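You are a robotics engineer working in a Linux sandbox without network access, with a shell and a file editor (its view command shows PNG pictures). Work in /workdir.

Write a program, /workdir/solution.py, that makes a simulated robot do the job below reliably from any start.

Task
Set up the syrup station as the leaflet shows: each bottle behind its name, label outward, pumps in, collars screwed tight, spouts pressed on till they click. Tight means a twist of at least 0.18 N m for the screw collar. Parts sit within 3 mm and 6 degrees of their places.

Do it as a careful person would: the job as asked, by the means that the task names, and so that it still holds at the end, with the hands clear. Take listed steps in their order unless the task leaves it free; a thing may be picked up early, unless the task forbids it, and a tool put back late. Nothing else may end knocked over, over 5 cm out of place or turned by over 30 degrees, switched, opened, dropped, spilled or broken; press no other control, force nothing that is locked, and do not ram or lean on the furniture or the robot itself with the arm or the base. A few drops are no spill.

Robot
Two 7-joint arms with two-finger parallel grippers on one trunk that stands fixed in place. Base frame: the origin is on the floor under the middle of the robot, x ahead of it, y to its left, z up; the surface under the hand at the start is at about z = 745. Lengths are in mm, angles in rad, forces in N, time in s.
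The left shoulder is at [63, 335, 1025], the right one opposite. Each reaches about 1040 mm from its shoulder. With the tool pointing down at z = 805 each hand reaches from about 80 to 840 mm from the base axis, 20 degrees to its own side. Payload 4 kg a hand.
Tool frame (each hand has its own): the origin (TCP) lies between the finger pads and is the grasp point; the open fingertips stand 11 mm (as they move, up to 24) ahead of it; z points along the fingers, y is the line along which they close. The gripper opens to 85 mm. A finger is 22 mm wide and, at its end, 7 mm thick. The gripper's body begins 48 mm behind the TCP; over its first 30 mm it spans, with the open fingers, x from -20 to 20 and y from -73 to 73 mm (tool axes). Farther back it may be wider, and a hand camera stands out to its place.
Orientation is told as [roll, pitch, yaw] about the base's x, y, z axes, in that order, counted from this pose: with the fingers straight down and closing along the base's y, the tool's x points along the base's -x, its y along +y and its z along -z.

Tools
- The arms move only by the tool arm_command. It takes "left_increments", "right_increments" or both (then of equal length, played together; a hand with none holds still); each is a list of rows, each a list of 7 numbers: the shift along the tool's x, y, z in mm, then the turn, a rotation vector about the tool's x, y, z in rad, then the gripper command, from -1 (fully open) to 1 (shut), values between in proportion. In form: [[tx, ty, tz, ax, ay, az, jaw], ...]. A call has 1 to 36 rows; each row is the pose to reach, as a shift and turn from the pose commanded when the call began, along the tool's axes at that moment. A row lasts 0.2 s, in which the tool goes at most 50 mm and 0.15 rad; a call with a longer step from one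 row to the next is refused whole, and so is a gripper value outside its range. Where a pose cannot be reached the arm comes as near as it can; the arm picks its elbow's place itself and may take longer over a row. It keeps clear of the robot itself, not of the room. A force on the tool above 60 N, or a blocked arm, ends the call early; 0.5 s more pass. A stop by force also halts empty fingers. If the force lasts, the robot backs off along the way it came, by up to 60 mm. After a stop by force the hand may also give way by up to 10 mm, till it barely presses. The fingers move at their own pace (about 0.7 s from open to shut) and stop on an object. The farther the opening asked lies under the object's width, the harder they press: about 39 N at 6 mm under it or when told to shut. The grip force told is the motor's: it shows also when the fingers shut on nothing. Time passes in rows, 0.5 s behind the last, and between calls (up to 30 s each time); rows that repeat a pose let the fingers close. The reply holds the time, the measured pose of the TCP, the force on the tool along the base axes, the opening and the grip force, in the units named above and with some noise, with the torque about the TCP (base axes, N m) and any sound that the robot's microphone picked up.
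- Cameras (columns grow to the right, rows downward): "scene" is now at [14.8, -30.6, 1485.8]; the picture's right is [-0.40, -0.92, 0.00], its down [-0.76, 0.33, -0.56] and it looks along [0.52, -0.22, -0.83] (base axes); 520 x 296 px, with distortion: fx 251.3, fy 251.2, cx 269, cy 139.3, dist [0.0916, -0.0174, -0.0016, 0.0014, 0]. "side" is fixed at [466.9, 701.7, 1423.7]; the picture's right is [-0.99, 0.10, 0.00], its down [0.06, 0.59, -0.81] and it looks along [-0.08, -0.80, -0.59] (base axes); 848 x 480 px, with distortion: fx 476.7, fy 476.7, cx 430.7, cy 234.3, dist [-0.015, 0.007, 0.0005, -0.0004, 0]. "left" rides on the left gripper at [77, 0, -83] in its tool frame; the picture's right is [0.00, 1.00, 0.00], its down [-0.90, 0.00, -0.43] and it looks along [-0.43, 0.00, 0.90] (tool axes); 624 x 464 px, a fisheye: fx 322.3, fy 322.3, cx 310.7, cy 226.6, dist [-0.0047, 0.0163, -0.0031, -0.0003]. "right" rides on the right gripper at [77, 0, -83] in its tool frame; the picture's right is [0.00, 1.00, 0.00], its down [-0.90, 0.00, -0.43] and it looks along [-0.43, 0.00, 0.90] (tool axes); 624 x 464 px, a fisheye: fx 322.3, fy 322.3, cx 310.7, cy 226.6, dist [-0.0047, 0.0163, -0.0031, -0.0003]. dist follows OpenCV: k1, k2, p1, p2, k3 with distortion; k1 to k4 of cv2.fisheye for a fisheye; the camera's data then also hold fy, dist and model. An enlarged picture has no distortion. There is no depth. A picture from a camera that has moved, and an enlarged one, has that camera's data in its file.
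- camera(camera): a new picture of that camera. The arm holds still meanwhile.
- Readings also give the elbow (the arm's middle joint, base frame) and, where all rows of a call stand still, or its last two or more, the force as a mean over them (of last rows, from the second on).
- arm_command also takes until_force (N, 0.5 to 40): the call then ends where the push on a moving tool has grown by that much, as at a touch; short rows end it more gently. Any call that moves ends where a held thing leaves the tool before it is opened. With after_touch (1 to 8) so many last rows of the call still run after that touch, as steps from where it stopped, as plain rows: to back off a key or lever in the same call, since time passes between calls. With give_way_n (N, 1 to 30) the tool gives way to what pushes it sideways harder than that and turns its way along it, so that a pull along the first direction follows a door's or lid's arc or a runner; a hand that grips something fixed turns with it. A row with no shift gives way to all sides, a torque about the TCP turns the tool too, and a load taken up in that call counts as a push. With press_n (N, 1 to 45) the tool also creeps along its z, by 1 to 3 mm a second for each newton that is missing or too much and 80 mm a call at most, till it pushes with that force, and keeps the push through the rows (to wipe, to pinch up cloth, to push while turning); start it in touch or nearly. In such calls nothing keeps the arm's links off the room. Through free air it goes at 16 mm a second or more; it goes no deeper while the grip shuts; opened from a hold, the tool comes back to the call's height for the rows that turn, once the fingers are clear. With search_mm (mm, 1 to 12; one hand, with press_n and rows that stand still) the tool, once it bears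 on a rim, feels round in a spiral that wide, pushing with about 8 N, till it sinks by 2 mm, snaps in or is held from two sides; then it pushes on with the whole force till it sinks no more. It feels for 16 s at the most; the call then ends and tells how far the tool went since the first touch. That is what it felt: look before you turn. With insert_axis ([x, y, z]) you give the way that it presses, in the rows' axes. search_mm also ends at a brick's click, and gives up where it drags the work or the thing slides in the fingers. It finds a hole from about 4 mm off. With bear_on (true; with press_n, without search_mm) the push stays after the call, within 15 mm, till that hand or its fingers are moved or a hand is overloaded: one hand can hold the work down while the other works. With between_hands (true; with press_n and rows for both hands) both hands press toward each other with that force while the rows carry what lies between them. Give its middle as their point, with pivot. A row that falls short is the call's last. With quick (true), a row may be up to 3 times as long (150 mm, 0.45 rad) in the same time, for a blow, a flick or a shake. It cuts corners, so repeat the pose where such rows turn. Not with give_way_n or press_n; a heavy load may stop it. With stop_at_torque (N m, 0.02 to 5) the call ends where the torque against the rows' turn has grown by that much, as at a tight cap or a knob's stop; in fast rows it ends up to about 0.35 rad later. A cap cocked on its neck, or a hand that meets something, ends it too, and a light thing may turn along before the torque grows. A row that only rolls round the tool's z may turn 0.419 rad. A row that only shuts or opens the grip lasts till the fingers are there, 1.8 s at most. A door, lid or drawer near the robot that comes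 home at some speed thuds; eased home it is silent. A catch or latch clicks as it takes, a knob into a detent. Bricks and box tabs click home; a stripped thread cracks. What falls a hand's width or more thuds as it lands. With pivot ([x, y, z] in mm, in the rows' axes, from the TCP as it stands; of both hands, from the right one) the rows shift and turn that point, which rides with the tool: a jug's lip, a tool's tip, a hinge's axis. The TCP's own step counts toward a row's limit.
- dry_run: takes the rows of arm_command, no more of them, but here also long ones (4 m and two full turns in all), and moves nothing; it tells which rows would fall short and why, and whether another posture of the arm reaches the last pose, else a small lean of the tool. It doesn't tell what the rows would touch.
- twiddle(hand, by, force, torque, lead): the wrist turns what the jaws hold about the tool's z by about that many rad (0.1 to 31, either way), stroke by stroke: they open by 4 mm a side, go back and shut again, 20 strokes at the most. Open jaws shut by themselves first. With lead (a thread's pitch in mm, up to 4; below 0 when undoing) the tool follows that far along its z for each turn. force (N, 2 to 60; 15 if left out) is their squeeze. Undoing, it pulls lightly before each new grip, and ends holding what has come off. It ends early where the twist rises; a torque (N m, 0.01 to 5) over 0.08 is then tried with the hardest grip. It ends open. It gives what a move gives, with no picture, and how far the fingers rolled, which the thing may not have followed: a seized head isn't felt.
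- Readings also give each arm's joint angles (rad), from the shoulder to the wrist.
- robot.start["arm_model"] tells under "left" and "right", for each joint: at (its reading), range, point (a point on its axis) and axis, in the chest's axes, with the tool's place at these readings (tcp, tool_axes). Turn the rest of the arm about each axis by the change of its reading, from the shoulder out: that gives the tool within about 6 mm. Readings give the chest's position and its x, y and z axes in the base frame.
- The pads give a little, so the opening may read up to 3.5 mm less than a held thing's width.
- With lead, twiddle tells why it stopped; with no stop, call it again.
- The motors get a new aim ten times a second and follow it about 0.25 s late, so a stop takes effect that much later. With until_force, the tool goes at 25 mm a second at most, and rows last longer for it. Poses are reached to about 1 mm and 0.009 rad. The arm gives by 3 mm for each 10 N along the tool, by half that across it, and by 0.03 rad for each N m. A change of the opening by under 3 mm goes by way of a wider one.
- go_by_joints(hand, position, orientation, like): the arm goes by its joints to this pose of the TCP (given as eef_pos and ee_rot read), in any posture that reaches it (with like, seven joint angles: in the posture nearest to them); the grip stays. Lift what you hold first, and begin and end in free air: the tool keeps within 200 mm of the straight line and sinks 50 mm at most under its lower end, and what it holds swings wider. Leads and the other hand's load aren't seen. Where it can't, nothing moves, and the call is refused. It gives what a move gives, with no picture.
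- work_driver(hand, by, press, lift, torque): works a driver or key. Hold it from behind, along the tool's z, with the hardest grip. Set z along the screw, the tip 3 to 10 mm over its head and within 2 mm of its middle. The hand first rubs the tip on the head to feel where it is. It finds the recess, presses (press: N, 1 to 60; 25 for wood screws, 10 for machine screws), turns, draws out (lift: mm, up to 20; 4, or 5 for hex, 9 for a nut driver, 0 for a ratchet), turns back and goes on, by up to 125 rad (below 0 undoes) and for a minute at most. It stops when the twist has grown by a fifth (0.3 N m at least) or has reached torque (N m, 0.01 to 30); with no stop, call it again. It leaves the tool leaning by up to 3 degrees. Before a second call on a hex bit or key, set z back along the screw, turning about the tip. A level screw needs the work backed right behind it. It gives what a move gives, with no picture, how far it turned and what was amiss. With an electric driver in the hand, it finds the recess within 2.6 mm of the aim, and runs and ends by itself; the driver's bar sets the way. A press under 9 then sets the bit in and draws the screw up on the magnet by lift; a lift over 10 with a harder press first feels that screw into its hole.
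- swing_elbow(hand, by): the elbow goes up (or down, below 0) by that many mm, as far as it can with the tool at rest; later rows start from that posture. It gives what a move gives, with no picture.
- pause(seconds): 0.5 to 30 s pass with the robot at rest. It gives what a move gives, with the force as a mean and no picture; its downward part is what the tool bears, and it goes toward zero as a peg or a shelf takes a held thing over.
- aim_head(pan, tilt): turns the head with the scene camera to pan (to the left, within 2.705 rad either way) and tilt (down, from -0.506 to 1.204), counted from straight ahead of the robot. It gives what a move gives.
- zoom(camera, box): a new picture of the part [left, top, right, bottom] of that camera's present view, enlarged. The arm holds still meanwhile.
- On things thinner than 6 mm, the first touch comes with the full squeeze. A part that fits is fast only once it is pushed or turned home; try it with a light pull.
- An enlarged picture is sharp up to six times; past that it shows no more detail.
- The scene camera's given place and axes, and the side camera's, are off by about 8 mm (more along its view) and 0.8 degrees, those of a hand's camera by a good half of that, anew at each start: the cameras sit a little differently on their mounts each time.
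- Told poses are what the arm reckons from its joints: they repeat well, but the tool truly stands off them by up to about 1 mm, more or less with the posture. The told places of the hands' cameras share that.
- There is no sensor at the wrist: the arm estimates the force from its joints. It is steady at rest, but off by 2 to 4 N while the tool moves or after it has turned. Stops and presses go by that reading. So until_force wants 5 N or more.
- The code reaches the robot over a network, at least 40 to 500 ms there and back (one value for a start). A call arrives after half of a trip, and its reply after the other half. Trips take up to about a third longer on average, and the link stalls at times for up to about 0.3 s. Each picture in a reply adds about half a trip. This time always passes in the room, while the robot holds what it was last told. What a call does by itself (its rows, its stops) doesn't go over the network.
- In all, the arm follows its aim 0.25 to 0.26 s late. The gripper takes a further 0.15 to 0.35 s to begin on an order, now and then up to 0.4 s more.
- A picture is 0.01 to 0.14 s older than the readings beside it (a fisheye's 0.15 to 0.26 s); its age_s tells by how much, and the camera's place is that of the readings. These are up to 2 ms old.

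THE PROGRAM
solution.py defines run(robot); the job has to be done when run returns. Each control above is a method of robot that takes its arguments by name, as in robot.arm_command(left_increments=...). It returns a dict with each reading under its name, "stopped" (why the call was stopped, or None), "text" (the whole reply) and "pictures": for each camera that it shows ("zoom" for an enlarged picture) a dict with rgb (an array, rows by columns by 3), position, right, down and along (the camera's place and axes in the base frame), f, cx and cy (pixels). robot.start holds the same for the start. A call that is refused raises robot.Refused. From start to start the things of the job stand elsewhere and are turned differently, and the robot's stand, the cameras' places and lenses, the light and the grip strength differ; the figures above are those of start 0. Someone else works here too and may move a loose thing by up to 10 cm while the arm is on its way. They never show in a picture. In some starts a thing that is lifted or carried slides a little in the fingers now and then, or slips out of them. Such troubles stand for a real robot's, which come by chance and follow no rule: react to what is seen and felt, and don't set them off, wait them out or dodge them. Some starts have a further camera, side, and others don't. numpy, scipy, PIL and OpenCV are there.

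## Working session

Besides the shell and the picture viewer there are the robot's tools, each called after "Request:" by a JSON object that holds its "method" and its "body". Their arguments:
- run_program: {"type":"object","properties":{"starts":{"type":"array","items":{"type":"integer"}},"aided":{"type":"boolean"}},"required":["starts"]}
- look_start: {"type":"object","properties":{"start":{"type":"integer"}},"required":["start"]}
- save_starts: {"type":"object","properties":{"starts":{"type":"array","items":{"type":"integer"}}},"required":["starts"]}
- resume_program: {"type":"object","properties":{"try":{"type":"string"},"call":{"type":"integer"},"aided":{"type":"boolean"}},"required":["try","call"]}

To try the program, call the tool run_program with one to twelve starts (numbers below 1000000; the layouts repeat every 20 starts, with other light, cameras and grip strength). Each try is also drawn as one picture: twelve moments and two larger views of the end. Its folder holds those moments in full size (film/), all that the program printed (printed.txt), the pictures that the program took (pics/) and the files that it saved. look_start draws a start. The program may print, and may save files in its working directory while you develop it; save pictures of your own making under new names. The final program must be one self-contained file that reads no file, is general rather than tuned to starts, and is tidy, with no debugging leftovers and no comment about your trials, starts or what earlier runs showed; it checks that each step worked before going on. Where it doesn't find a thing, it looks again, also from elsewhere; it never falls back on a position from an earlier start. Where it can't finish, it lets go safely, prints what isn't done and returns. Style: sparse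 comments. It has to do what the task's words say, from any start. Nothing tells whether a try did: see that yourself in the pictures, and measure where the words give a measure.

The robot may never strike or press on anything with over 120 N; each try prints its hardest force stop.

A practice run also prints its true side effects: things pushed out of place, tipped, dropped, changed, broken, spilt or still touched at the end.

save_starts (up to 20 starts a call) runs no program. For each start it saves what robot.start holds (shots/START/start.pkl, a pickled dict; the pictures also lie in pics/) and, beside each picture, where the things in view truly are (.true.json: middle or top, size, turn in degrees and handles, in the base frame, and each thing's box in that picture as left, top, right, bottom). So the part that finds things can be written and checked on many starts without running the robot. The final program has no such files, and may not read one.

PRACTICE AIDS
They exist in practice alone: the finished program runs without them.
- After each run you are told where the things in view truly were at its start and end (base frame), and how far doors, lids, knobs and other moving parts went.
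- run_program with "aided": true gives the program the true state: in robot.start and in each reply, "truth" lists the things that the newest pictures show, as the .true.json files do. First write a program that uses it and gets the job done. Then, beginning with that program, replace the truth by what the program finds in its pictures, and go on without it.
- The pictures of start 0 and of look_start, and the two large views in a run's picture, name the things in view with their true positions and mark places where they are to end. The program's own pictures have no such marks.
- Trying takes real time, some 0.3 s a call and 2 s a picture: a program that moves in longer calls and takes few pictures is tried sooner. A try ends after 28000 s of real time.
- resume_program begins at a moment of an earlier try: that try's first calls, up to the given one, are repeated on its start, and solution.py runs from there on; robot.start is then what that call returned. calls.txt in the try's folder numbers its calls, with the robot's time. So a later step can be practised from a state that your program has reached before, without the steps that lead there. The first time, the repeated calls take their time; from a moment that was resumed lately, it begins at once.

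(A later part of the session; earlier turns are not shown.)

```bash
cd /workdir && sed -n 420,900p solution.py
```

```text
def outline(solids, pose, view, spacing=1.5):
    """The points of a thing at which a view shows edges, with their normals in the picture."""
    eye = apply(inverse(pose), view.eye)
    points, normals = [np.zeros((0, 3))], [np.zeros((0, 2))]
    for solid in solids:
        if solid.faces is not None and unit(eye - solid.middle) @ solid.faces < 0.1:
            continue
        pixels = view.project(apply(pose, solid.corners))
        hull = cv2.convexHull(np.float32(pixels), returnPoints=False)[:, 0]
        a, b = hull, np.roll(hull, -1)
        sides = solid.corners[b] - solid.corners[a]
        lengths = norm(np.cross(sides, unit(eye - solid.middle)))
        ends = np.cumsum(lengths)
        at = np.arange(spacing / 2, ends[-1], spacing)
        k = np.searchsorted(ends, at)
        points.append(solid.corners[b[k]] - sides[k] * ((ends[k] - at) / lengths[k])[:, None])
        normals.append(unit(pixels[b[k]] - pixels[a[k]])[:, ::-1] * [1, -1])
    points, normals = np.vstack(points), np.vstack(normals)
    seen = view.sees(apply(pose, points)) & ~hidden([s for s in solids if not s.clear], eye, points, -0.15)
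    return points[seen], normals[seen]


def matches(solids, pose, view, reach):
    points, normals = outline(solids, pose, view)
    if len(points) < 8:
        return None
    pixels, scale = view.project(apply(pose, points)), view.scale(apply(pose, points.mean(0)))
    offset, strength = view.edges(pixels, normals, max(2.0, reach * scale))
    return points, pixels + offset[:, None] * normals, normals / scale, ramp(strength, 0.01, 0.04)


def misses(match, pose, view):
    points, found, normals, weight = match
    return ((view.project(apply(pose, points)) - found) * normals).sum(1) * weight


def refine(solids, pose, views, slack, reaches):
    """Fits a pose to the edges. The rows of slack are the steps (base axes) that it may take."""
    def moved(x):
        step = x @ slack
        return pose_of(pose[:3, 3] + step[:3], turn(*step[3:])[:3, :3] @ pose[:3, :3])

    x = np.zeros(len(slack))
    for reach in reaches:
        found = [(match, view) for view in views if (match := matches(solids, moved(x), view, reach))]
        x = least_squares(lambda x: np.concatenate([0.5 * x] + [misses(m, moved(x), v) for m, v in found]),
                          x, loss="cauchy", f_scale=reach / 3, max_nfev=8).x
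    return moved(x)


def support(solids, pose, views):
    """The share of a thing's visible outline on which the pictures have an edge."""
    hits, count = 0.0, 10
    for view in views:
        points, normals = outline(solids, pose, view)
        if len(points):
            near = max(1.0, 0.4 * view.scale(apply(pose, points.mean(0))))
            offset, strength = view.edges(view.project(apply(pose, points)), normals, 3 * near)
            hits += (ramp(abs(offset), 1.4 * near, 0.7 * near) * ramp(strength, 0.01, 0.025)).sum()
            count += len(points)
    return hits / count


def search(solids, tint, poses, offsets, views, grain=1.2):
    """Tries each pose at all the offsets; gives (score, pose) for each, the best first."""
    results = []
    for pose in poses:
        total, count = np.zeros(len(offsets)), 10
        for view in views:
            points, normals = outline(solids, pose, view, 2.5 * grain)
            if len(points) < 5:
                continue
            world = apply(pose, points)
            blur = max(1, round(grain * view.scale(world.mean(0))))
            pixels = view.project(world)
            slopes = np.array([view.project(world + axis) - pixels for axis in np.eye(3)])
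            pixels = np.float32(pixels + np.tensordot(offsets, slopes, 1))
            nx, ny = normals.T
            total += np.tensordot(sample(view.grain(blur), pixels), np.c_[nx * nx - ny * ny, 2 * nx * ny])
            for side in (-1, 1):
                total -= side * sample(view.tint(tint), pixels + np.float32(side * 1.5 * blur * normals)).sum(1)
            count += len(points)
        results.append((total.max() / count, shift(*offsets[total.argmax()]) @ pose))
    return sorted(results, key=lambda result: -result[0])


def spot_caddy(view, caddy):
    """The caddy's pose as one view alone has it, or None."""
    turned = [caddy @ shift(z=z) @ turn(z=angle) for angle in np.linspace(-0.09, 0.09, 7) for z in (-9, 0, 9)]
    fits = [refine(CADDY_TOP[:1], pose, [view], np.diag([9, 9, 9, 0.01, 0.01, 0.05]), (4, 2.5, 1.2, 0.8))
            for _, pose in search(CADDY_TOP, is_plain, turned, grid(3, 39, 39, 0), [view], 2.5)[:5]]
    best = max(fits, key=lambda pose: support(CADDY_TOP, pose, [view]))
    return best if support(CADDY_TOP[:1], best, [view]) > 0.65 else None


def calibrate(sightings, caddy, mount, height_slack):
    """Fits a camera's true place on its mount and the caddy's pose to several views at once."""
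    def unpack(x):
        fix = nudge(x[:6] * [5, 5, 7, 0.008, 0.008, 0.008])
        for (_, view), sag in zip(sightings, x[10:].reshape(-1, 6) * [0.5, 0.5, 0.5, 0.0015, 0.0015, 0.003]):
            view.pose = view.told @ inverse(mount) @ nudge(sag) @ mount @ fix
        return caddy @ shift(*x[6:9] * [30, 30, height_slack]) @ turn(z=0.1 * x[9]), fix

    def errors(x):
        pose = unpack(x)[0]
        return np.concatenate([0.1 * x] + [0.3 * misses(match, pose, view) for match, view in sightings])

    x = least_squares(errors, np.zeros(10 + 6 * len(sightings))).x
    return unpack(least_squares(errors, x, loss="soft_l1", f_scale=0.15).x)


ON_LEVEL = np.diag([5, 5, 0, 0, 0, 0.2])[[0, 1, 5]]
ANYHOW = np.diag([4, 4, 4, 0.1, 0.1, 0.1])
PRINTED = 0.03


def yaw_steps(kind, step):
    period = 2 * PI / kind.symmetry if kind.symmetry else step
    return np.linspace(0, period, round(period / step), endpoint=False)


def rectangle_of(mask, points):
    """The largest patch of a mask over a level grid, as a pose (x across it, to the robot) and a size."""
    labels, count = ndimage.label(ndimage.binary_opening(ndimage.binary_fill_holes(mask), iterations=3))
    if count == 0:
        return None, np.zeros(2)
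    patch = points[labels == np.bincount(labels[labels > 0]).argmax()]
    boxes = []
    for yaw in np.radians(np.arange(90, 270, 0.5)):
        along = apply(turn(z=-yaw), patch)[:, :2]
        ends = []
        for values in along.T:
            counts, edges = np.histogram(values, np.arange(values.min() - 9, values.max() + 9))
            counts = ndimage.gaussian_filter1d(counts * 1.0, 2)
            ends.append(edges[:-1][counts > 0.5 * counts.max()][[0, -1]] + 0.5)
        middle, size = np.mean(ends, axis=1), np.ptp(ends, axis=1)
        fit = 2 * (abs(along - middle) < size / 2).all(1).sum() * 9 - size.prod()
        boxes.append((fit * (size[0] < size[1]), turn(z=yaw) @ shift(*middle, patch[0, 2]), size))
    return max(boxes, key=lambda found: found[0])[1:]


def find_station(view):
    """The board's pose and size and the caddy's rough pose, from far off; or None."""
    points = level_grid(3, 450, 750) + [500, 0, TABLE_GUESS + BOARD_THICKNESS]
    seen = view.sees(points.reshape(-1, 3)).reshape(points.shape[:2])
    colours = sample(view.rgb, view.project(points))[seen]
    grey = np.median(colours / (colours.mean(1, keepdims=True) + 1), axis=0)
    view.white = grey / grey.mean()
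    board, size = rectangle_of(seen & (sample(view.tint(is_teal), view.project(points)) > 0.5), points)
    if size[0] < 150:
        return None
    inside = (abs(apply(inverse(board), points)[..., :2]) < size / 2 - 35).all(-1)
    metal = sample(view.tint(is_plain), view.project(points + 36 * UP)) > 0.5
    caddy, extent = rectangle_of(inside & metal, points)
    return (board, size, caddy) if np.allclose(extent, (80, 240), atol=25) else None


def read_plates(view, caddy):
    """The bottle for each pocket, by the colour of the name in front of it; or None."""
    hues = []
    for y in POCKETS:
        points = apply(caddy, grid(2, 0, 24, 6) + [40, y, 18])
        hues.append(sample(view.colour, view.project(points)[None])[0, :, 1:].sum(1).mean())
    if np.diff(np.sort(hues)).min() < 0.12:
        return None
    return [BOTTLES[rank] for rank in np.argsort(np.argsort(hues))]


def colour_share(kind, pose, views):
    """How much of its colour a thing shows where it is thought to be; None if that is out of sight."""
    points = apply(pose, ring(0.33 * kind.width, kind.mark, 12))
    shares = [sample(view.tint(kind.tint), view.project(points)[None]).mean()
              for view in views if view.sees(points).all()]
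    return max(shares, default=None)


def print_on_faces(pose, view):
    """For each face of a bottle, how much print it shows; nan for one that is out of sight."""
    amounts = np.full(4, np.nan)
    for k in range(4):
        face = pose @ turn(z=k * PI / 2) @ shift(24, 0, 57)
        points = apply(face, grid(0.75, 0, 12, 15))
        if unit(view.eye - face[:3, 3]) @ face[:3, 0] > 0.2 and view.sees(points[::7]).mean() > 0.95:
            light = sample(view.colour, view.project(points).reshape(33, 41, 2))[..., 0]
            rows = light.mean(0)
            amounts[k] = (rows - ndimage.gaussian_filter1d(rows, 6, mode="nearest")).std() / rows.mean()
    return amounts


def peaks_of(score, points, width, least):
    peaks = (score == ndimage.maximum_filter(score, int(width))) & (score > least)
    return points[peaks][np.argsort(-score[peaks])]


def spots(kind, views, points, step):
    """The places of a level grid at which the views show a patch of a kind's colour and size."""
    width = max(kind.width, 24) / step
    total, count = 0, 0
    for view in views:
        seen = view.sees(points.reshape(-1, 3)).reshape(points.shape[:2])
        tint = sample(view.tint(kind.tint), view.project(points)) * seen
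        near, far = (ndimage.gaussian_filter(tint, k * width) for k in (0.25, 0.8))
        total, count = total + np.sqrt(np.maximum(near - far, 0)) * seen, count + seen
    return peaks_of(total / np.maximum(count, 1), points, width, 0.33)


def lumps(kind, views, centre):
    """The places round a centre, at any height, where the views agree on something small of a kind's colour."""
    points = level_grid(4, 260, 260)[:, :, None] + np.outer(range(-6, 60, 8), UP) + centre
    score = 1.0
    for view in views:
        shown = view.tint(kind.tint)
        if kind is PUMP:  # the table is nearly as white
            shown = 2 * shown * np.log(np.maximum(view.colour[..., 0] / 0.4, 1))
        disc = cv2.getStructuringElement(cv2.MORPH_ELLIPSE, [int(1.8 * kind.width * view.scale(centre))] * 2)
        shown = np.minimum(cv2.morphologyEx(shown, cv2.MORPH_TOPHAT, disc), 1)
        shares = sample(shown, view.project(points).reshape(len(points), -1, 2)).ravel()
        score *= np.where(view.sees(points.reshape(-1, 3)), shares, 0.25)
    return peaks_of(ndimage.gaussian_filter(score.reshape(points.shape[:3]), (1.7, 1.7, 0.8)), points, 7, 0.07)


def best_fit(solids, found, views, slack, first=(2.5,)):
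    fits = [refine(solids, pose, views, slack, (*first, 1.5, 0.8, 0.6)) for _, pose in found]
    return max(((support(solids, pose, views), pose) for pose in fits), key=lambda fit: fit[0])


def fit_upright(kind, place, views):
    poses = [shift(*place) @ turn(z=yaw) for yaw in yaw_steps(kind, 0.13)]
    found = search(kind.top, kind.tint, poses, grid(1.5, 15, 15, 0), views)
    return best_fit(kind.top, found[:2], views, ON_LEVEL)


def fit_fallen(kind, place, views):
    """Finds a thing that may lie in any way, with its coloured part near a place."""
    count = {PUMP: 500, COLLAR: 60}.get(kind, 90)
    tilts = np.arccos(np.linspace(1, -1, count))
    poses = [shift(*place) @ turn(z=2.4 * k) @ turn(y=tilt) @ turn(z=spin) @ shift(z=-kind.mark)
             for k, tilt in enumerate(tilts) for spin in yaw_steps(kind, 0.4)]
    found = search(kind.solids, kind.tint, poses, grid(3, 9, 9, 12), views, 2.2)
    if kind not in (COLLAR, SPOUT):
        poses = [pose @ shift(z=kind.mark) @ turn(y=flip) @ shift(z=z - kind.mark)
                 for _, pose in found[:8] for flip in (0, PI) for z in range(-36, 120, 12)]
        found = search(kind.solids, kind.tint, poses, grid(2, 8, 8, 8), views, 1.5)
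    return best_fit(kind.solids, found[:12], views, 2 * ANYHOW, (5, 3.5, 2.5))


def fit_near(kind, pose, views, reach=12):
    """Finds a thing again close to where it was, on the same level."""
    yaws = yaw_steps(kind, 0.08) if kind is SPOUT else (0, -0.08, 0.08)
    poses = [pose_of(pose[:3, 3], (turn(z=yaw) @ pose)[:3, :3]) for yaw in yaws]
    found = search(kind.solids, kind.tint, poses, grid(1, reach, reach, 0), views, 0.8)
    return best_fit(kind.solids, found[:1], views, ON_LEVEL)


def fit_held(kind, tool, gap, hold, view):
    """Finds a load's pose in the fingers, between which it can slide and swing."""
    x, y, z = axes = tool[:3, :3].T
    pinch, still = shift(z=finger_reach(gap) - 8), np.zeros(3)
    spins = np.linspace(-0.5, 0.5, 11) if kind is SPOUT else [0]
    poses = [tool @ pinch @ turn(y=angle) @ inverse(pinch) @ hold @ turn(z=spin)
             for angle in np.linspace(-0.3, 0.3, 5 if kind is SPOUT else 21) for spin in spins]
    found = search(kind.solids, kind.tint, poses, grid(1, 10, 0, 16) @ axes, [view], 0.7)
    play = 0.05 if kind is SPOUT or gap < kind.width - 3 else 0.003
    sway = np.r_[np.cross(x, (tool @ (hold - pinch))[:3, 3]), x]
    slack = np.array([[*2 * x, *still], [*0.5 * y, *still], [*2 * z, *still], [*still, *0.05 * y], play * sway,
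                      [*still, *play * (kind.symmetry > 0) * (tool @ hold)[:3, 2]]])
    kept = best_fit(kind.solids, [(0, tool @ hold)], [view], slack)
    slid = best_fit(kind.solids, found[:3], [view], slack)
    score, pose = slid if slid[0] > kept[0] + 0.04 else kept
    return score, inverse(tool) @ pose


UPPER_ARM, FOREARM, HAND = 420.8, 314.3, 309.5


def rows_through(poses, stride):
    steps = [step_of(inverse(a) @ b) for a, b in zip(poses, poses[1:])]
    lengths = np.array([max(norm(s[:3]) / stride, norm(s[3:]) / 0.14, 1e-6) for s in steps])
    ends = np.cumsum(lengths)
    count = int(np.ceil(ends[-1]))
    shares = np.ones(count) if count < 2 else np.r_[0.5, np.ones(count - 1), 0.5]
    rows = []
    for at in np.cumsum(shares) / shares.sum() * ends[-1]:
        k = min(np.searchsorted(ends, at), len(steps) - 1)
        rows.append(poses[k] @ nudge(steps[k] * (1 - (ends[k] - at) / lengths[k])))
    return rows


class Arm:
    def __init__(self, link, side):
        self.link, self.side = link, side
        self.outward = 1 if side == "left" else -1
        start = link.reply
        chest = pose_of(start["chest position"], np.array(start["chest axes"]).T)
        self.shoulder = apply(chest, link.robot.start["arm_model"][side]["point"][1])
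        self.aim = self.pose
        self.opening = 85.0
        self.lens = View(link.call("camera", camera=side)["pictures"][side])
        self.mount = inverse(self.pose) @ self.lens.told
        self.fix, self.caddy, self.other = np.eye(4), None, None

    def reading(self, name):
        return np.array(self.link.reply[f"{self.side}_{name}"], float)

    @property
    def pose(self):
        rotation = Rotation.from_euler("xyz", self.reading("ee_rot")).as_matrix()
        return pose_of(self.reading("eef_pos"), rotation @ DOWNWARD)

    @property
    def gap(self):
        return float(self.reading("finger_gap"))

    @property
    def rest(self):
        further = 0 if self.caddy is None else max(0, self.outward * self.caddy[1, 3] + 30)
        return np.array([240, self.outward * (390 + further), TABLE_GUESS + 320])

    def limbs(self, tool):
        """The upper arm and the forearm as vectors, with the elbow straight up."""
        reach = tool[:3, 3] - HAND * tool[:3, 2] - self.shoulder
        span, along = norm(reach), unit(reach)
        a = min(UPPER_ARM, (span ** 2 + UPPER_ARM ** 2 - FOREARM ** 2) / (2 * span))
        upper = a * along + np.sqrt(UPPER_ARM ** 2 - a * a) * unit(UP - along[2] * along)
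        return upper, reach - upper

    def posture(self, tool):
        """The span from shoulder to wrist, the wrist's bend, and its roll (0 to 2 pi)."""
        upper, fore = self.limbs(tool)
        back = -unit(fore) @ tool[:3, :3]
        under = np.cross(np.cross(UP, upper + fore), fore)
        bend = np.copysign(np.arccos(np.clip(-back[2], -1, 1)), under @ tool[:3, 2])
        return norm(upper + fore), bend, heading(back) % (2 * PI)

    def strain(self, tool, margin=0):
        span, bend, roll = self.posture(tool)
        room = norm((apply(tool, [0 * UP, -HAND * UP]) - self.other.rest)[:, :2]).min()
        if not (245 + margin < span < 729 - margin and 0.15 < bend < 1.95 and 0.1 < roll < 2 * PI - 0.1 and room > 230):
            return np.inf
        return (max(0, span - 690) / 30 + max(0, 285 - span) / 30 + max(0, 0.4 - bend) * 3
                + max(0, 0.6 - roll) * 2 + max(0, roll - 4.4))

    def yaws(self, start, goal):
        """The tool's yaw at both ends, counted so that the wrist does not cross its stop."""
        first, last = self.posture(start)[2], self.posture(goal)[2]
        if start is self.aim:
            felt = PI - self.outward * self.reading("joint angles")[6]
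            first = felt + wrap(first - felt)
        a, b = yaw_and_lean(start)[0], yaw_and_lean(goal)[0]
        swept = wrap(heading(goal[:3, 3] - self.shoulder) - heading(start[:3, 3] - self.shoulder))
        rough = a + last - first + swept
        return a, rough + wrap(b - rough)

    def play(self, poses, openings=None, **options):
        """Runs the poses as rows and tells why they were cut short, if they were."""
        openings = openings or [self.opening] * len(poses)
        for i in range(0, len(poses), 36):
            rows = [[*step_of(inverse(self.aim) @ pose).tolist(), float(1 - opening / 42.5)]
                    for pose, opening in zip(poses[i:i + 36], openings[i:i + 36])]
            reply = self.link.call("arm_command", **{f"{self.side}_increments": rows}, **options)
            last = i + len(rows) - 1
            self.opening = openings[last]
            if reply["stopped"] or "out of reach" in reply["text"]:
                self.aim = self.pose
                return reply["stopped"] or "out of reach"
            self.aim = poses[last]
        return None

    def move(self, *legs, stride=45.0):
        """Each leg is a pose or a list of poses; the hand slows down between legs."""
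        rows = [self.aim]
        for leg in legs:
            rows += rows_through([rows[-1], *np.reshape(leg, (-1, 4, 4))], stride)
        if trouble := legs and self.play(rows[1:] + rows[-1:]):
            raise Setback(f"the {self.side} arm was stopped: {trouble}")
        self.aim = self.aim @ nudge(0.2 * step_of(inverse(self.aim) @ self.pose))

    def feel(self, goal, force, stride=5.0):
        """Moves slowly towards the goal; tells whether something stopped it."""
        return self.play(rows_through([self.aim, goal], stride), until_force=force) is not None

    def grip(self, opening):
        if abs(opening - self.opening) > 0.5:
            self.play([self.aim], [opening])

    def unwind(self, goal):
        """Goes to a pose by the joints, ending with the elbow straight up, from where rows let it drift."""
        (upper, fore), (_, bend, roll) = self.limbs(goal), self.posture(goal)
        bearing = heading(upper + fore)
        first, second = (np.arctan2(x, z) for x, _, z in apply(turn(z=-bearing), [upper, fore]))
        like = np.array([-self.outward * bearing, first, 0, second - first, 0, bend, self.outward * (PI - roll)])
        angles = Rotation.from_matrix(goal[:3, :3] @ DOWNWARD).as_euler("xyz")
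        with suppress(self.link.robot.Refused):
            self.link.call("go_by_joints", hand=self.side, position=goal[:3, 3].tolist(),
                           orientation=angles.tolist(), like=like.tolist())
            self.aim = self.pose
        return apart(self.aim, goal) < 5

    def look(self, points=None):
        """A picture from the hand: all of its view, or enlarged around the points."""
        if points is None:
            picture = self.link.call("camera", camera=self.side)["pictures"][self.side]
        else:
            self.lens.pose = self.pose @ self.mount @ self.fix
            reply = self.link.call("zoom", camera=self.side, box=self.lens.box_around(points))
            picture = reply["pictures"]["zoom"]
        return View(picture, self.fix, [(self.pose, hand_solids(self.gap + 4))], self.lens.white)

    def viewpoint(self, target, distance, yaw, lean=(0.0, 0.0)):
        tool = tool_pose(target, yaw, lean)
        sight = np.array([-np.sin(0.2), 0, np.cos(0.2)])
        return tool @ shift(*(-distance * sight - self.mount[:3, 3]))


class Link:
    """Passes calls to the robot; keeps the newest readings and counts the clicks that still hold."""

    def __init__(self, robot):
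        self.robot, self.reply, self.clicks = robot, robot.start, 0

    def call(self, name, **arguments):
        reply = getattr(self.robot, name)(**arguments)
        if "left_eef_pos" in reply:
            self.reply = reply
        heard = " ".join(line for line in reply["text"].splitlines() if line.startswith("heard"))
        self.clicks = max(0, self.clicks + heard.count("snap") + heard.count("click") - heard.count("pop"))
        return reply


class Obstacles:
    FAR = 20.0

    def __init__(self, bodies):
        solids = [(pose, solid) for pose, solids in bodies for solid in solids if solid.faces is None]
        self.solids = [(inverse(pose), solid) for pose, solid in solids]
        corners = [apply(pose, solid.corners) for pose, solid in solids]
        self.low = np.reshape([c.min(0) for c in corners], (-1, 3)) - self.FAR
        self.high = np.reshape([c.max(0) for c in corners], (-1, 3)) + self.FAR

    def gaps(self, points):
        """How near the points come to each solid."""
        gaps = np.full(len(self.solids), self.FAR)
        columns = np.ascontiguousarray(points.T)
        for i in np.flatnonzero(((self.low < columns.max(1)) & (self.high > columns.min(1))).all(1)):
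            near = ((columns > self.low[i, :, None]) & (columns < self.high[i, :, None])).all(0)
            if near.any():
                back, solid = self.solids[i]
                gaps[i] = min(self.FAR, solid.distance(apply(back, points[near])).min())
        return gaps


class Scene:
    """What is known of the workplace."""

    def __init__(self, board, size, caddy):
        self.board, self.half, self.caddy = board, size / 2, caddy
        self.things, self.rack_holes, self.pegs = [], [], []

    @property
    def level(self):
        return self.caddy[2, 3]

    def rebase(self, caddy):
        change = caddy @ inverse(self.caddy)
        self.board, self.caddy = change @ self.board, caddy
        for thing in self.things:
            thing.pose = change @ thing.pose

    def loose(self, kind):
        return [thing for thing in self.things if thing.kind is kind and thing.pocket is None]

    def fitted(self, kinds, pocket):
        return next((thing for thing in self.things if thing.kind in kinds and thing.pocket == pocket), None)

    def missing(self, kind):
        return kind.count - sum(thing.kind is kind for thing in self.things)

    def seat(self, kind, pocket):
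        return self.caddy @ shift(0, POCKETS[pocket], kind.seat)
```

```bash
cd /workdir && sed -n 900,1280p solution.py
```

```text
        return self.caddy @ shift(0, POCKETS[pocket], kind.seat)

    def free(self, pocket, thing):
        seat = self.seat(thing.kind, pocket)
        return all(apart(other.pose, seat) > 10 for other in self.things if other.pocket is None and other is not thing)

    def rack(self):
        if not self.rack_holes:
            return []
        x, y = np.array(self.rack_holes).T
        doubt = max(0, RACK_SPAN - np.ptp(y))
        across, ends = np.median(x) + [-21, 21], (y.min() - 32 - doubt, y.max() + 32 + doubt)
        return [box(across, ends, (RACK_HEIGHT - 10, RACK_HEIGHT)),
                box(across, (ends[0], y.min() - 20), (0, RACK_HEIGHT)),
                box(across, (y.max() + 20, ends[1]), (0, RACK_HEIGHT))]

    def bodies(self, but=None):
        return [(self.caddy, CADDY + self.rack())] + [
            (thing.pose, thing.kind.solids) for thing in self.things if thing is not but]

    def obstacles(self, but=None):
        """The bodies, the board and the table. The room behind and beside counts as taken, but where a thing lies."""
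        x, y = self.half
        room = [box((-x, x), (-y, y), (-60, 0)), box((-900, x + 60), (-900, 900), (-90, -BOARD_THICKNESS))]
        room += [box((-900, 900), (side * (y + 280), side * 1200), (-100, 900)) for side in (-1, 1)]
        marks = [apply(inverse(self.board), thing.mark) for thing in self.things]
        rear, bay, _ = min(marks, key=lambda mark: mark[0], default=(0, 0, 0))
        for front, sides in ((-x, (-900, bay - 90)), (min(-x, rear - 50), (bay - 90, bay + 90)), (-x, (bay + 90, 900))):
            room.append(Solid([(front - back, side, z) for side in sides
                               for back, z in ((10, -12), (130, 265), (500, 265), (500, -12))]))
        return Obstacles(self.bodies(but) + [(self.board, room)])

    def rests(self, thing):
        """The poses in which a thing can be set down in the open, each with a cost."""
        kind, others = thing.kind, [other for other in self.things if other is not thing]
        taken = [apply(self.caddy, np.vstack([skin_of(CADDY + self.rack(), 20), *self.pegs]))]
        taken = np.vstack(taken + [apply(other.pose, other.kind.skin) for other in others])
        places = apply(self.board, level_grid(20, *self.half - 60))
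        room = norm((places[:, :, None] - taken)[..., :2]).min(-1)
        found = [(0, self.caddy @ shift(*hole, RACK_HEIGHT)) for hole in self.rack_holes if kind is PUMP]
        found = [(cost, pose) for cost, pose in found if all(apart(pose, other.pose) > 20 for other in others)]
        for place, lean, yaw in itertools.product(peaks_of(room, places, 5, 45)[:5], kind.rests, range(0, 360, 30)):
            pose = turn(z=np.radians(yaw)) @ turn(*np.radians(lean))
            skin = apply(pose, kind.skin)
            pose = shift(*place - np.r_[skin[:, :2].mean(0), skin[:, 2].min()]) @ pose
            if norm((apply(pose, kind.skin[::5])[:, None] - taken)[..., :2]).min() > 25:
                found.append((6 * tilt_of(pose), pose))
        return found

    def screened(self, views, but=None):
        return [view.behind(self.bodies(but)) for view in views]

    def update(self, views, kinds, needed):
        """Forgets loose things that are gone and finds missing ones that stand upright."""
        for thing in list(self.things):
            share = colour_share(thing.kind, thing.pose, self.screened(views, thing))
            if thing.pocket is None and share is not None and share < 0.15 and tilt_of(thing.pose) < 0.2:
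                self.things.remove(thing)
        for kind in kinds:
            if self.missing(kind):
                self.find_upright(kind, self.screened(views), needed)

    def find_upright(self, kind, views, needed):
        height = RACK_HEIGHT if kind is PUMP else 0
        points, fits = apply(self.board, level_grid(3, *self.half + 6) + (height + kind.mark) * UP), []
        for place in spots(kind, views, points, 3)[:kind.count + 3]:
            near = [view for view in views if view.scale(place) > 0.65]
            score, pose = fit_upright(kind, place - kind.mark * UP, near)
            if score > needed and (colour_share(kind, pose, near) or 0) > 0.5:
                fits.append((score, pose))
        for _, pose in sorted(fits, key=lambda fit: -fit[0]):
            if self.add(kind, pose):
                place = apply(inverse(self.caddy), pose[:3, 3])
                if kind is PUMP:
                    self.rack_holes.append(place[:2])
                elif kind is SPOUT:
                    self.pegs.append(place)

    def find_seated(self, kind, views):
        """Finds a thing that has dropped onto a seat. One with a front stays loose, to be fitted anew."""
        for pocket in range(3):
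            if not self.fitted(BOTTLES if kind in BOTTLES else [kind], pocket):
                seat, screened = self.seat(kind, pocket), self.screened(views)
                score, pose = fit_near(kind, seat, screened, 3)
                if score > 0.65 and apart(pose, seat) < 5 and (colour_share(kind, pose, views) or 0) > 0.6:
                    if (thing := self.add(kind, pose)) and not kind.symmetry:
                        thing.pocket = pocket

    def find_fallen(self, kind, views, centre):
        bodies, views = Obstacles(self.bodies()), self.screened(views)
        places = [place for place in lumps(kind, views, np.r_[centre[:2], self.level])
                  if bodies.gaps(place[None]).min() > 2 and sum(view.sees(place[None])[0] for view in views) > 1
                  and apply(inverse(self.board), place)[0] < self.half[0] + 45]
        for place in places[:8 if kind is PUMP else 3]:
            score, pose = fit_fallen(kind, place, views)
            if 0.5 < score < 0.68:
                score, pose = fit_fallen(kind, apply(pose, kind.mark * UP), views)
            height = apply(pose, kind.skin)[:, 2].min() - self.level
            if score >= 0.68 and height > -20 and self.add(kind, shift(z=-height * (abs(height) < 4)) @ pose):
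                return

    def add(self, kind, pose):
        if not self.missing(kind) or any(apart(pose, t.pose) < 15 for t in self.things if t.kind is kind):
            return None
        self.things.append(Thing(kind, pose))
        return self.things[-1]


HOVER = 80
SPARE = 12
HEIGHTS = (24, 38, 54, 100, 156, 210, 260)


def route(arm, start, goal, cloud, obstacles, level, loaded):
    """The legs of a clear way, or None. A load is kept low and level, an empty hand high."""
    first, last = arm.yaws(start, goal)
    leans = [complex(*yaw_and_lean(pose)[1]) for pose in (start, goal)]

    def pose_at(corner):
        share = corner[3]
        lean = (1 - share) * leans[0] + share * leans[1] * np.exp(1j * loaded * (first - last))
        lean *= np.exp(1j * loaded * share * (last - first))
        return tool_pose(corner[:3], first + share * (last - first), (lean.real, lean.imag))

    def poses_between(a, b):
        turning = abs(b[3] - a[3]) * (abs(last - first) + abs(leans[1] - leans[0]))
        count = int(max(norm(np.subtract(b, a)) / 14, turning / 0.12)) + 2
        return (pose_at(corner) for corner in np.linspace(a, b, count))

    @lru_cache(None)
    def gaps_at(corner):
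        pose = pose_at(corner)
        return obstacles.gaps(apply(pose, cloud)) if corner in ends or arm.strain(pose) < 2.5 else None

    @lru_cache(None)
    def clear(a, b, least):
        needed = np.minimum(np.minimum(gaps_at(a), gaps_at(b)) - 1.5, 12)
        if a[:2] == b[:2] and a[3] == b[3]:
            needed[needed < -2] = -np.inf  # it is drawn out of a hole
        else:
            needed = np.maximum(needed, least)
        return all(arm.strain(pose) <= worst and (obstacles.gaps(apply(pose, cloud)) >= needed).all()
                   for pose in poses_between(a, b))

    def lifted(pose, height):
        return pose[2, 3] + max(0, level + height - apply(pose, cloud)[:, 2].min())

    ends = (*start[:3, 3], 0), (*goal[:3, 3], 1)
    worst = max(2.5, arm.strain(start))
    out, back = ([(*pose[:2, 3], lifted(pose, height), share) for height in HEIGHTS]
                 for share, pose in enumerate((start, goal)))
    weights = [1 + height / 70 if loaded else 1 if height > 200 else 12 - height / 30 for height in HEIGHTS]
    ways = [(weight * norm(np.subtract(a, b)[:2]) + a[2] + b[2], (a, b)) for weight, a, b in zip(weights, out, back)]
    for via in grid(45, 225, 360) + (start + goal)[:2, 3] / 2:
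        lengths = norm(via - start[:2, 3]), norm(via - goal[:2, 3])
        ways += [(u * lengths[0] + w * lengths[1] + 2 * max(a[2], b[2]) + 120, (a, (*via, *a[2:]), (*via, *b[2:]), b))
                 for u, a in zip(weights, out) for w, b in zip(weights, back)]
    ways.sort()
    for least in (11, 2):
        for _, middle in ways:
            if all(gaps_at(corner) is not None and (gaps_at(corner) >= least).all() for corner in middle):
                legs = [(a, b) for a, b in zip((ends[0], *middle), (*middle, ends[1])) if a != b]
                if all(clear(a, b, least) for a, b in legs):
                    return [list(poses_between(a, b)) for a, b in legs]
    return None


@lru_cache
def holds(kind, spare):
    """The ways to hold a part, as (cost, its pose in the tool's frame, width). Spare ones do not serve to fit it."""
    def hold(axis, way, pitch, depth, width):
        tool = axis @ turn(z=np.radians(way)) @ turn(y=pitch) @ pose_of(0, DOWNWARD)
        return inverse(tool @ shift(z=depth - finger_reach(width))), width

    found, pitches = [], np.radians(range(-170, 181, 10))
    for way, pitch, depth in itertools.product(kind.grip_ways, pitches, kind.grip_depths):
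        height = kind.grip_floor + depth * abs(np.cos(pitch)) + 11 * abs(np.sin(pitch))
        cost = 0.15 * (kind.grip_depths[0] - depth) + (kind is SPOUT) * 0.5 * abs(np.sin(np.radians(way)))
        found.append((cost, *hold(shift(z=height), way, pitch, depth, kind.width)))
    for (axis, width), way, pitch in itertools.product(kind.spare_grips * spare, range(0, 360, 15), pitches):
        pose, _ = hold(axis, way, pitch, 4, width)
        if Obstacles([(inverse(pose), hand_solids(width))]).gaps(kind.skin).min() > -0.5:
            found.append((0.5, pose, width))
    return found


def effort(arm, tool, width, lift, obstacles):
    """How awkward it is to grip or let go at a pose; infinite if it cannot be done."""
    strain = max(arm.strain(pose, 12) for pose in (tool, shift(z=lift) @ tool, tool @ shift(z=-HOVER)))
    if strain > 2:
        return np.inf
    gaps = obstacles.FAR
    stages = [(tool @ shift(z=-back), width + SPARE) for back in (0, 12, 30, 55, HOVER)]
    for pose, gap in stages + [(shift(z=z) @ tool, width) for z in (0, lift)]:
        gaps = np.minimum(gaps, obstacles.gaps(apply(pose, hand_skin(gap, 8))))
        if gaps.min() < 1:
            return np.inf
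    return strain + 0.1 * np.maximum(8 - np.sort(gaps), 0) @ np.r_[0.5, np.ones(len(gaps) - 1)]


def draw_of(kind, pose):
    """How far a thing must rise from where it rests to be free."""
    return kind.plunge if kind in BOTTLES or kind is PUMP and tilt_of(pose) < 0.3 else 20


def spun(kind, goals):
    """The goals, for a round part in every turn about its axis."""
    return [(cost, goal @ turn(z=spin)) for cost, goal in goals
            for spin in ([0] if kind.symmetry else np.radians(range(0, 360, 15)))]


def grasps(arms, thing, goals, spare, obstacles, dislike):
    """Yields (arm, hold, width, goal) for taking a thing to one of the goals, the easiest first."""
    kind, order, queue, known = thing.kind, itertools.count(), [], {}
    costs, goals = map(np.array, zip(*spun(kind, goals)))
    costs = costs + 0.05 * norm((goals - thing.pose)[:, :3, 0])

    def leaning(poses, hold, most):
        slant = np.arccos(np.clip(-poses[..., 2, :3] @ hold[2, :3], -1, 1))
        return np.where(slant < most, slant + 2 * slant ** 2, np.inf)

    def push(cost, *entry):
        if cost < np.inf:
            heapq.heappush(queue, (cost, next(order), *entry))

    for (cost, hold, width), arm in itertools.product(holds(kind, spare), arms):
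        cost += leaning(thing.pose, hold, 1.3) + min(costs + leaning(goals, hold, 1.8))
        push(cost + dislike(arm, thing.pose @ inverse(hold)), "pick", arm, hold, width, None)
    while queue:
        cost, _, stage, arm, hold, width, goal = heapq.heappop(queue)
        if stage == "pick":
            cost += effort(arm, thing.pose @ inverse(hold), width, draw_of(kind, thing.pose), obstacles)
            placing = costs + leaning(goals, hold, 1.8)
            for more, goal in zip(placing - min(placing), goals):
                push(cost + more, "place", arm, hold, width, goal)
        elif stage == "place":
            place = goal @ inverse(hold)
            key = arm, width, place.round(2).tobytes()
            if key not in known:
                known[key] = effort(arm, place, width, draw_of(kind, goal) if spare else kind.plunge, obstacles)
            push(cost + known[key], "ready", arm, hold, width, goal)
        else:
            yield arm, hold, width, goal


SURE_TWIST = 0.18 + 0.03  # what is asked, and a margin for the noise of the reading
THREAD_PITCH, THREAD_LENGTH, STROKE = 3.0, 6.8, 3.75
ROLLS = (2.4, 0.9, 3.9)


class Job:
    def __init__(self, robot):
        self.link = Link(robot)
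        self.arms = [Arm(self.link, side) for side in ("left", "right")]
        self.arms[1].other, self.arms[0].other = self.arms
        self.arm = self.scene = self.names = self.head_view = self.head_caddy = None
        self.load = self.hold = self.held_gap = None
        self.last_seen, self.tried_grips = {}, []

    # Getting about

    def travel(self, arm, goal, by_joints=False):
        obstacles, level = (self.scene.obstacles(), self.scene.level) if self.scene else (Obstacles([]), TABLE_GUESS)
        skin = hand_skin(round(arm.opening), 14)
        legs = route(arm, arm.aim, goal, skin, obstacles, level, False)
        if legs is None:
            raise Setback(f"there is no clear way for the {arm.side} hand")
        stops = [arm.aim] + [leg[-1] for leg in legs]
        if aloft := [k for k, pose in enumerate(stops) if apply(pose, skin)[:, 2].min() > level + 205]:
            k = aloft[0 if by_joints else -1]
            arm.move(*legs[:k])
            legs = [] if by_joints and arm.unwind(goal) else legs[k:]
            if abs(arm.reading("joint angles")[2]) > 0.4:
                arm.unwind(arm.aim)
        arm.move(*legs)

    def way(self, arm, start, goal, load, hold, width):
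        cloud = np.vstack([hand_skin(round(width), 14), apply(hold, load.kind.skin)])
        return route(arm, start, goal @ inverse(hold), cloud, self.scene.obstacles(load), self.scene.level, True)

    def park(self, arm):
        if norm(arm.aim[:3, 3] - arm.rest) > 10:
            self.travel(arm, tool_pose(arm.rest, 1.6), by_joints=True)

    def use(self, arm):
        if self.arm not in (None, arm):
            self.park(self.arm)
        self.arm = arm
        if arm.caddy is not None:
            self.scene.rebase(arm.caddy)

    def nearer_arm(self, point):
        ready = [arm for arm in self.arms if arm.caddy is not None]
        return min(ready, key=lambda arm: max(norm((point - arm.shoulder)[:2]), 600) - (arm is self.arm))

    def stand_over(self, target, distance, roll, lean=0.0):
        """Brings the hand's camera to look at a target from above everything; tells whether it could."""
        arm, obstacles = self.arm, self.scene.obstacles()
        bearing = heading(target - arm.shoulder)
        for more, back in itertools.product(np.arange(0, 0.9, 0.05), (0, 25, 50)):
            tilt = (lean + more) * np.array([np.sin(bearing), -np.cos(bearing)])
            pose = arm.viewpoint(target, distance + back, bearing + roll, tilt)
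            skin = apply(pose, hand_skin(85, 14))
            if arm.strain(pose) < 0.8 and skin[:, 2].min() > self.scene.level + 180 and obstacles.gaps(skin).min() > 15:
                self.travel(arm, pose)
                arm.grip(85)
                return True
        return False

    # Looking

    def find_station(self):
        for arm in self.arms:
            self.park(arm)
        for pan, tilt in ((0, 0.95), (-0.3, 0.85), (0.3, 0.85), (0, 1.15), (-0.7, 0.9), (0.7, 0.9), (0, 0.6)):
            self.link.call("aim_head", pan=pan, tilt=tilt)
            self.head_view = View(self.link.call("camera", camera="scene")["pictures"]["scene"])
            if found := find_station(self.head_view):
                view = self.look_from_head(apply(found[0], grid(50, *found[1] / 2 + 90, 0)))
                found = find_station(view) or found
                self.head_caddy = spot_caddy(view, found[2])
                if self.head_caddy is not None and (names := read_plates(view, self.head_caddy)):
                    self.scene, self.names = Scene(*found), names
                    return
        raise Setback("the caddy and its names were not found")

    def look_from_head(self, points):
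        reply = self.link.call("zoom", camera="scene", box=self.head_view.box_around(points))
        return View(reply["pictures"]["zoom"], white=self.head_view.white)

    def calibrate(self, arm):
        """Learns from the caddy how a hand's camera sits, and where the caddy is for that arm."""
        self.use(arm)
        scene, sightings, whites, wide = self.scene, [], [], []
        stands = ((0.8, 0.5, 300), (2.4, 0.0, 260), (4.0, 0.25, 260), (3.2, 0.1, 280), (1.6, 0.3, 280), (0.8, 0.1, 260))
        for roll, lean, distance in stands:
            if len(sightings) < 3 and self.stand_over(apply(scene.caddy, 36 * UP), distance, roll, lean):
                view = arm.look(around(apply(scene.caddy, CADDY_TOP[0].corners), 32))
                wide.append(arm.look())
                if (seen := spot_caddy(view, scene.caddy)) is not None:
                    sightings.append((matches(CADDY_TOP[:1], seen, view, 1.0), view))
                    metal = apply(seen, list(itertools.product((-33, 0, 33), (-113, -40, 40, 113), [36])))
                    whites.append(unit(np.median(sample(view.rgb, view.project(metal)[None])[0], axis=0)))
        if len(sightings) < 3:
            raise Setback(f"the {arm.side} hand's camera did not find the caddy")
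        arm.lens.white = np.mean(whites, axis=0) / np.mean(whites)
        caddy, arm.fix = calibrate(sightings, scene.caddy, arm.mount, 10)
        scene.rebase(caddy)
        for view in wide:
            view.pose, view.white = view.told @ arm.fix, arm.lens.white
        scene.update(wide, BOTTLES + [PUMP], 0.6)
        arm.caddy, arm.fix = calibrate(sightings, shift(z=self.touch_caddy()) @ caddy, arm.mount, 0.2)
        scene.rebase(arm.caddy)
        self.hunt([PUMP])

    def touch_caddy(self):
        """How much higher than thought the caddy's top is felt."""
        arm, obstacles = self.arm, self.scene.obstacles()
        poses = [self.scene.caddy @ tool_pose([0, y, 36 + finger_reach(0)], yaw)
                 for y in (-40, 40) for yaw in np.radians(range(0, 360, 45))]
        touch = min(poses, key=lambda pose: effort(arm, shift(z=4) @ pose, 0, 20, obstacles)
                    + 0.1 * norm((pose - arm.aim)[:3, 0]) + 0.001 * arm.posture(pose)[0])
        arm.grip(0)
        self.travel(arm, shift(z=20) @ touch)
        arm.feel(shift(z=-8) @ touch, 7, stride=2.0)
        felt = arm.pose[2, 3] - touch[2, 3]
        arm.move(shift(z=30) @ touch)
        if abs(felt) > 6:
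            raise Setback("the caddy was not felt where it was seen")
        return felt

    def hunt(self, kinds):
        """Looks over the board, from several sides, till no thing of these kinds is missing."""
        scene = self.scene
        centres = [apply(scene.board, [0, side * 0.62 * scene.half[1], 20]) for side in (-1, 1, 0)]
        if kinds[0] not in BOTTLES:
            centres[:2] = centres[1::-1]
        centres = [self.last_seen[kind] for kind in kinds if kind in self.last_seen and scene.missing(kind)] + centres
        for centre in centres:
            views = []
            for roll in ROLLS:
```

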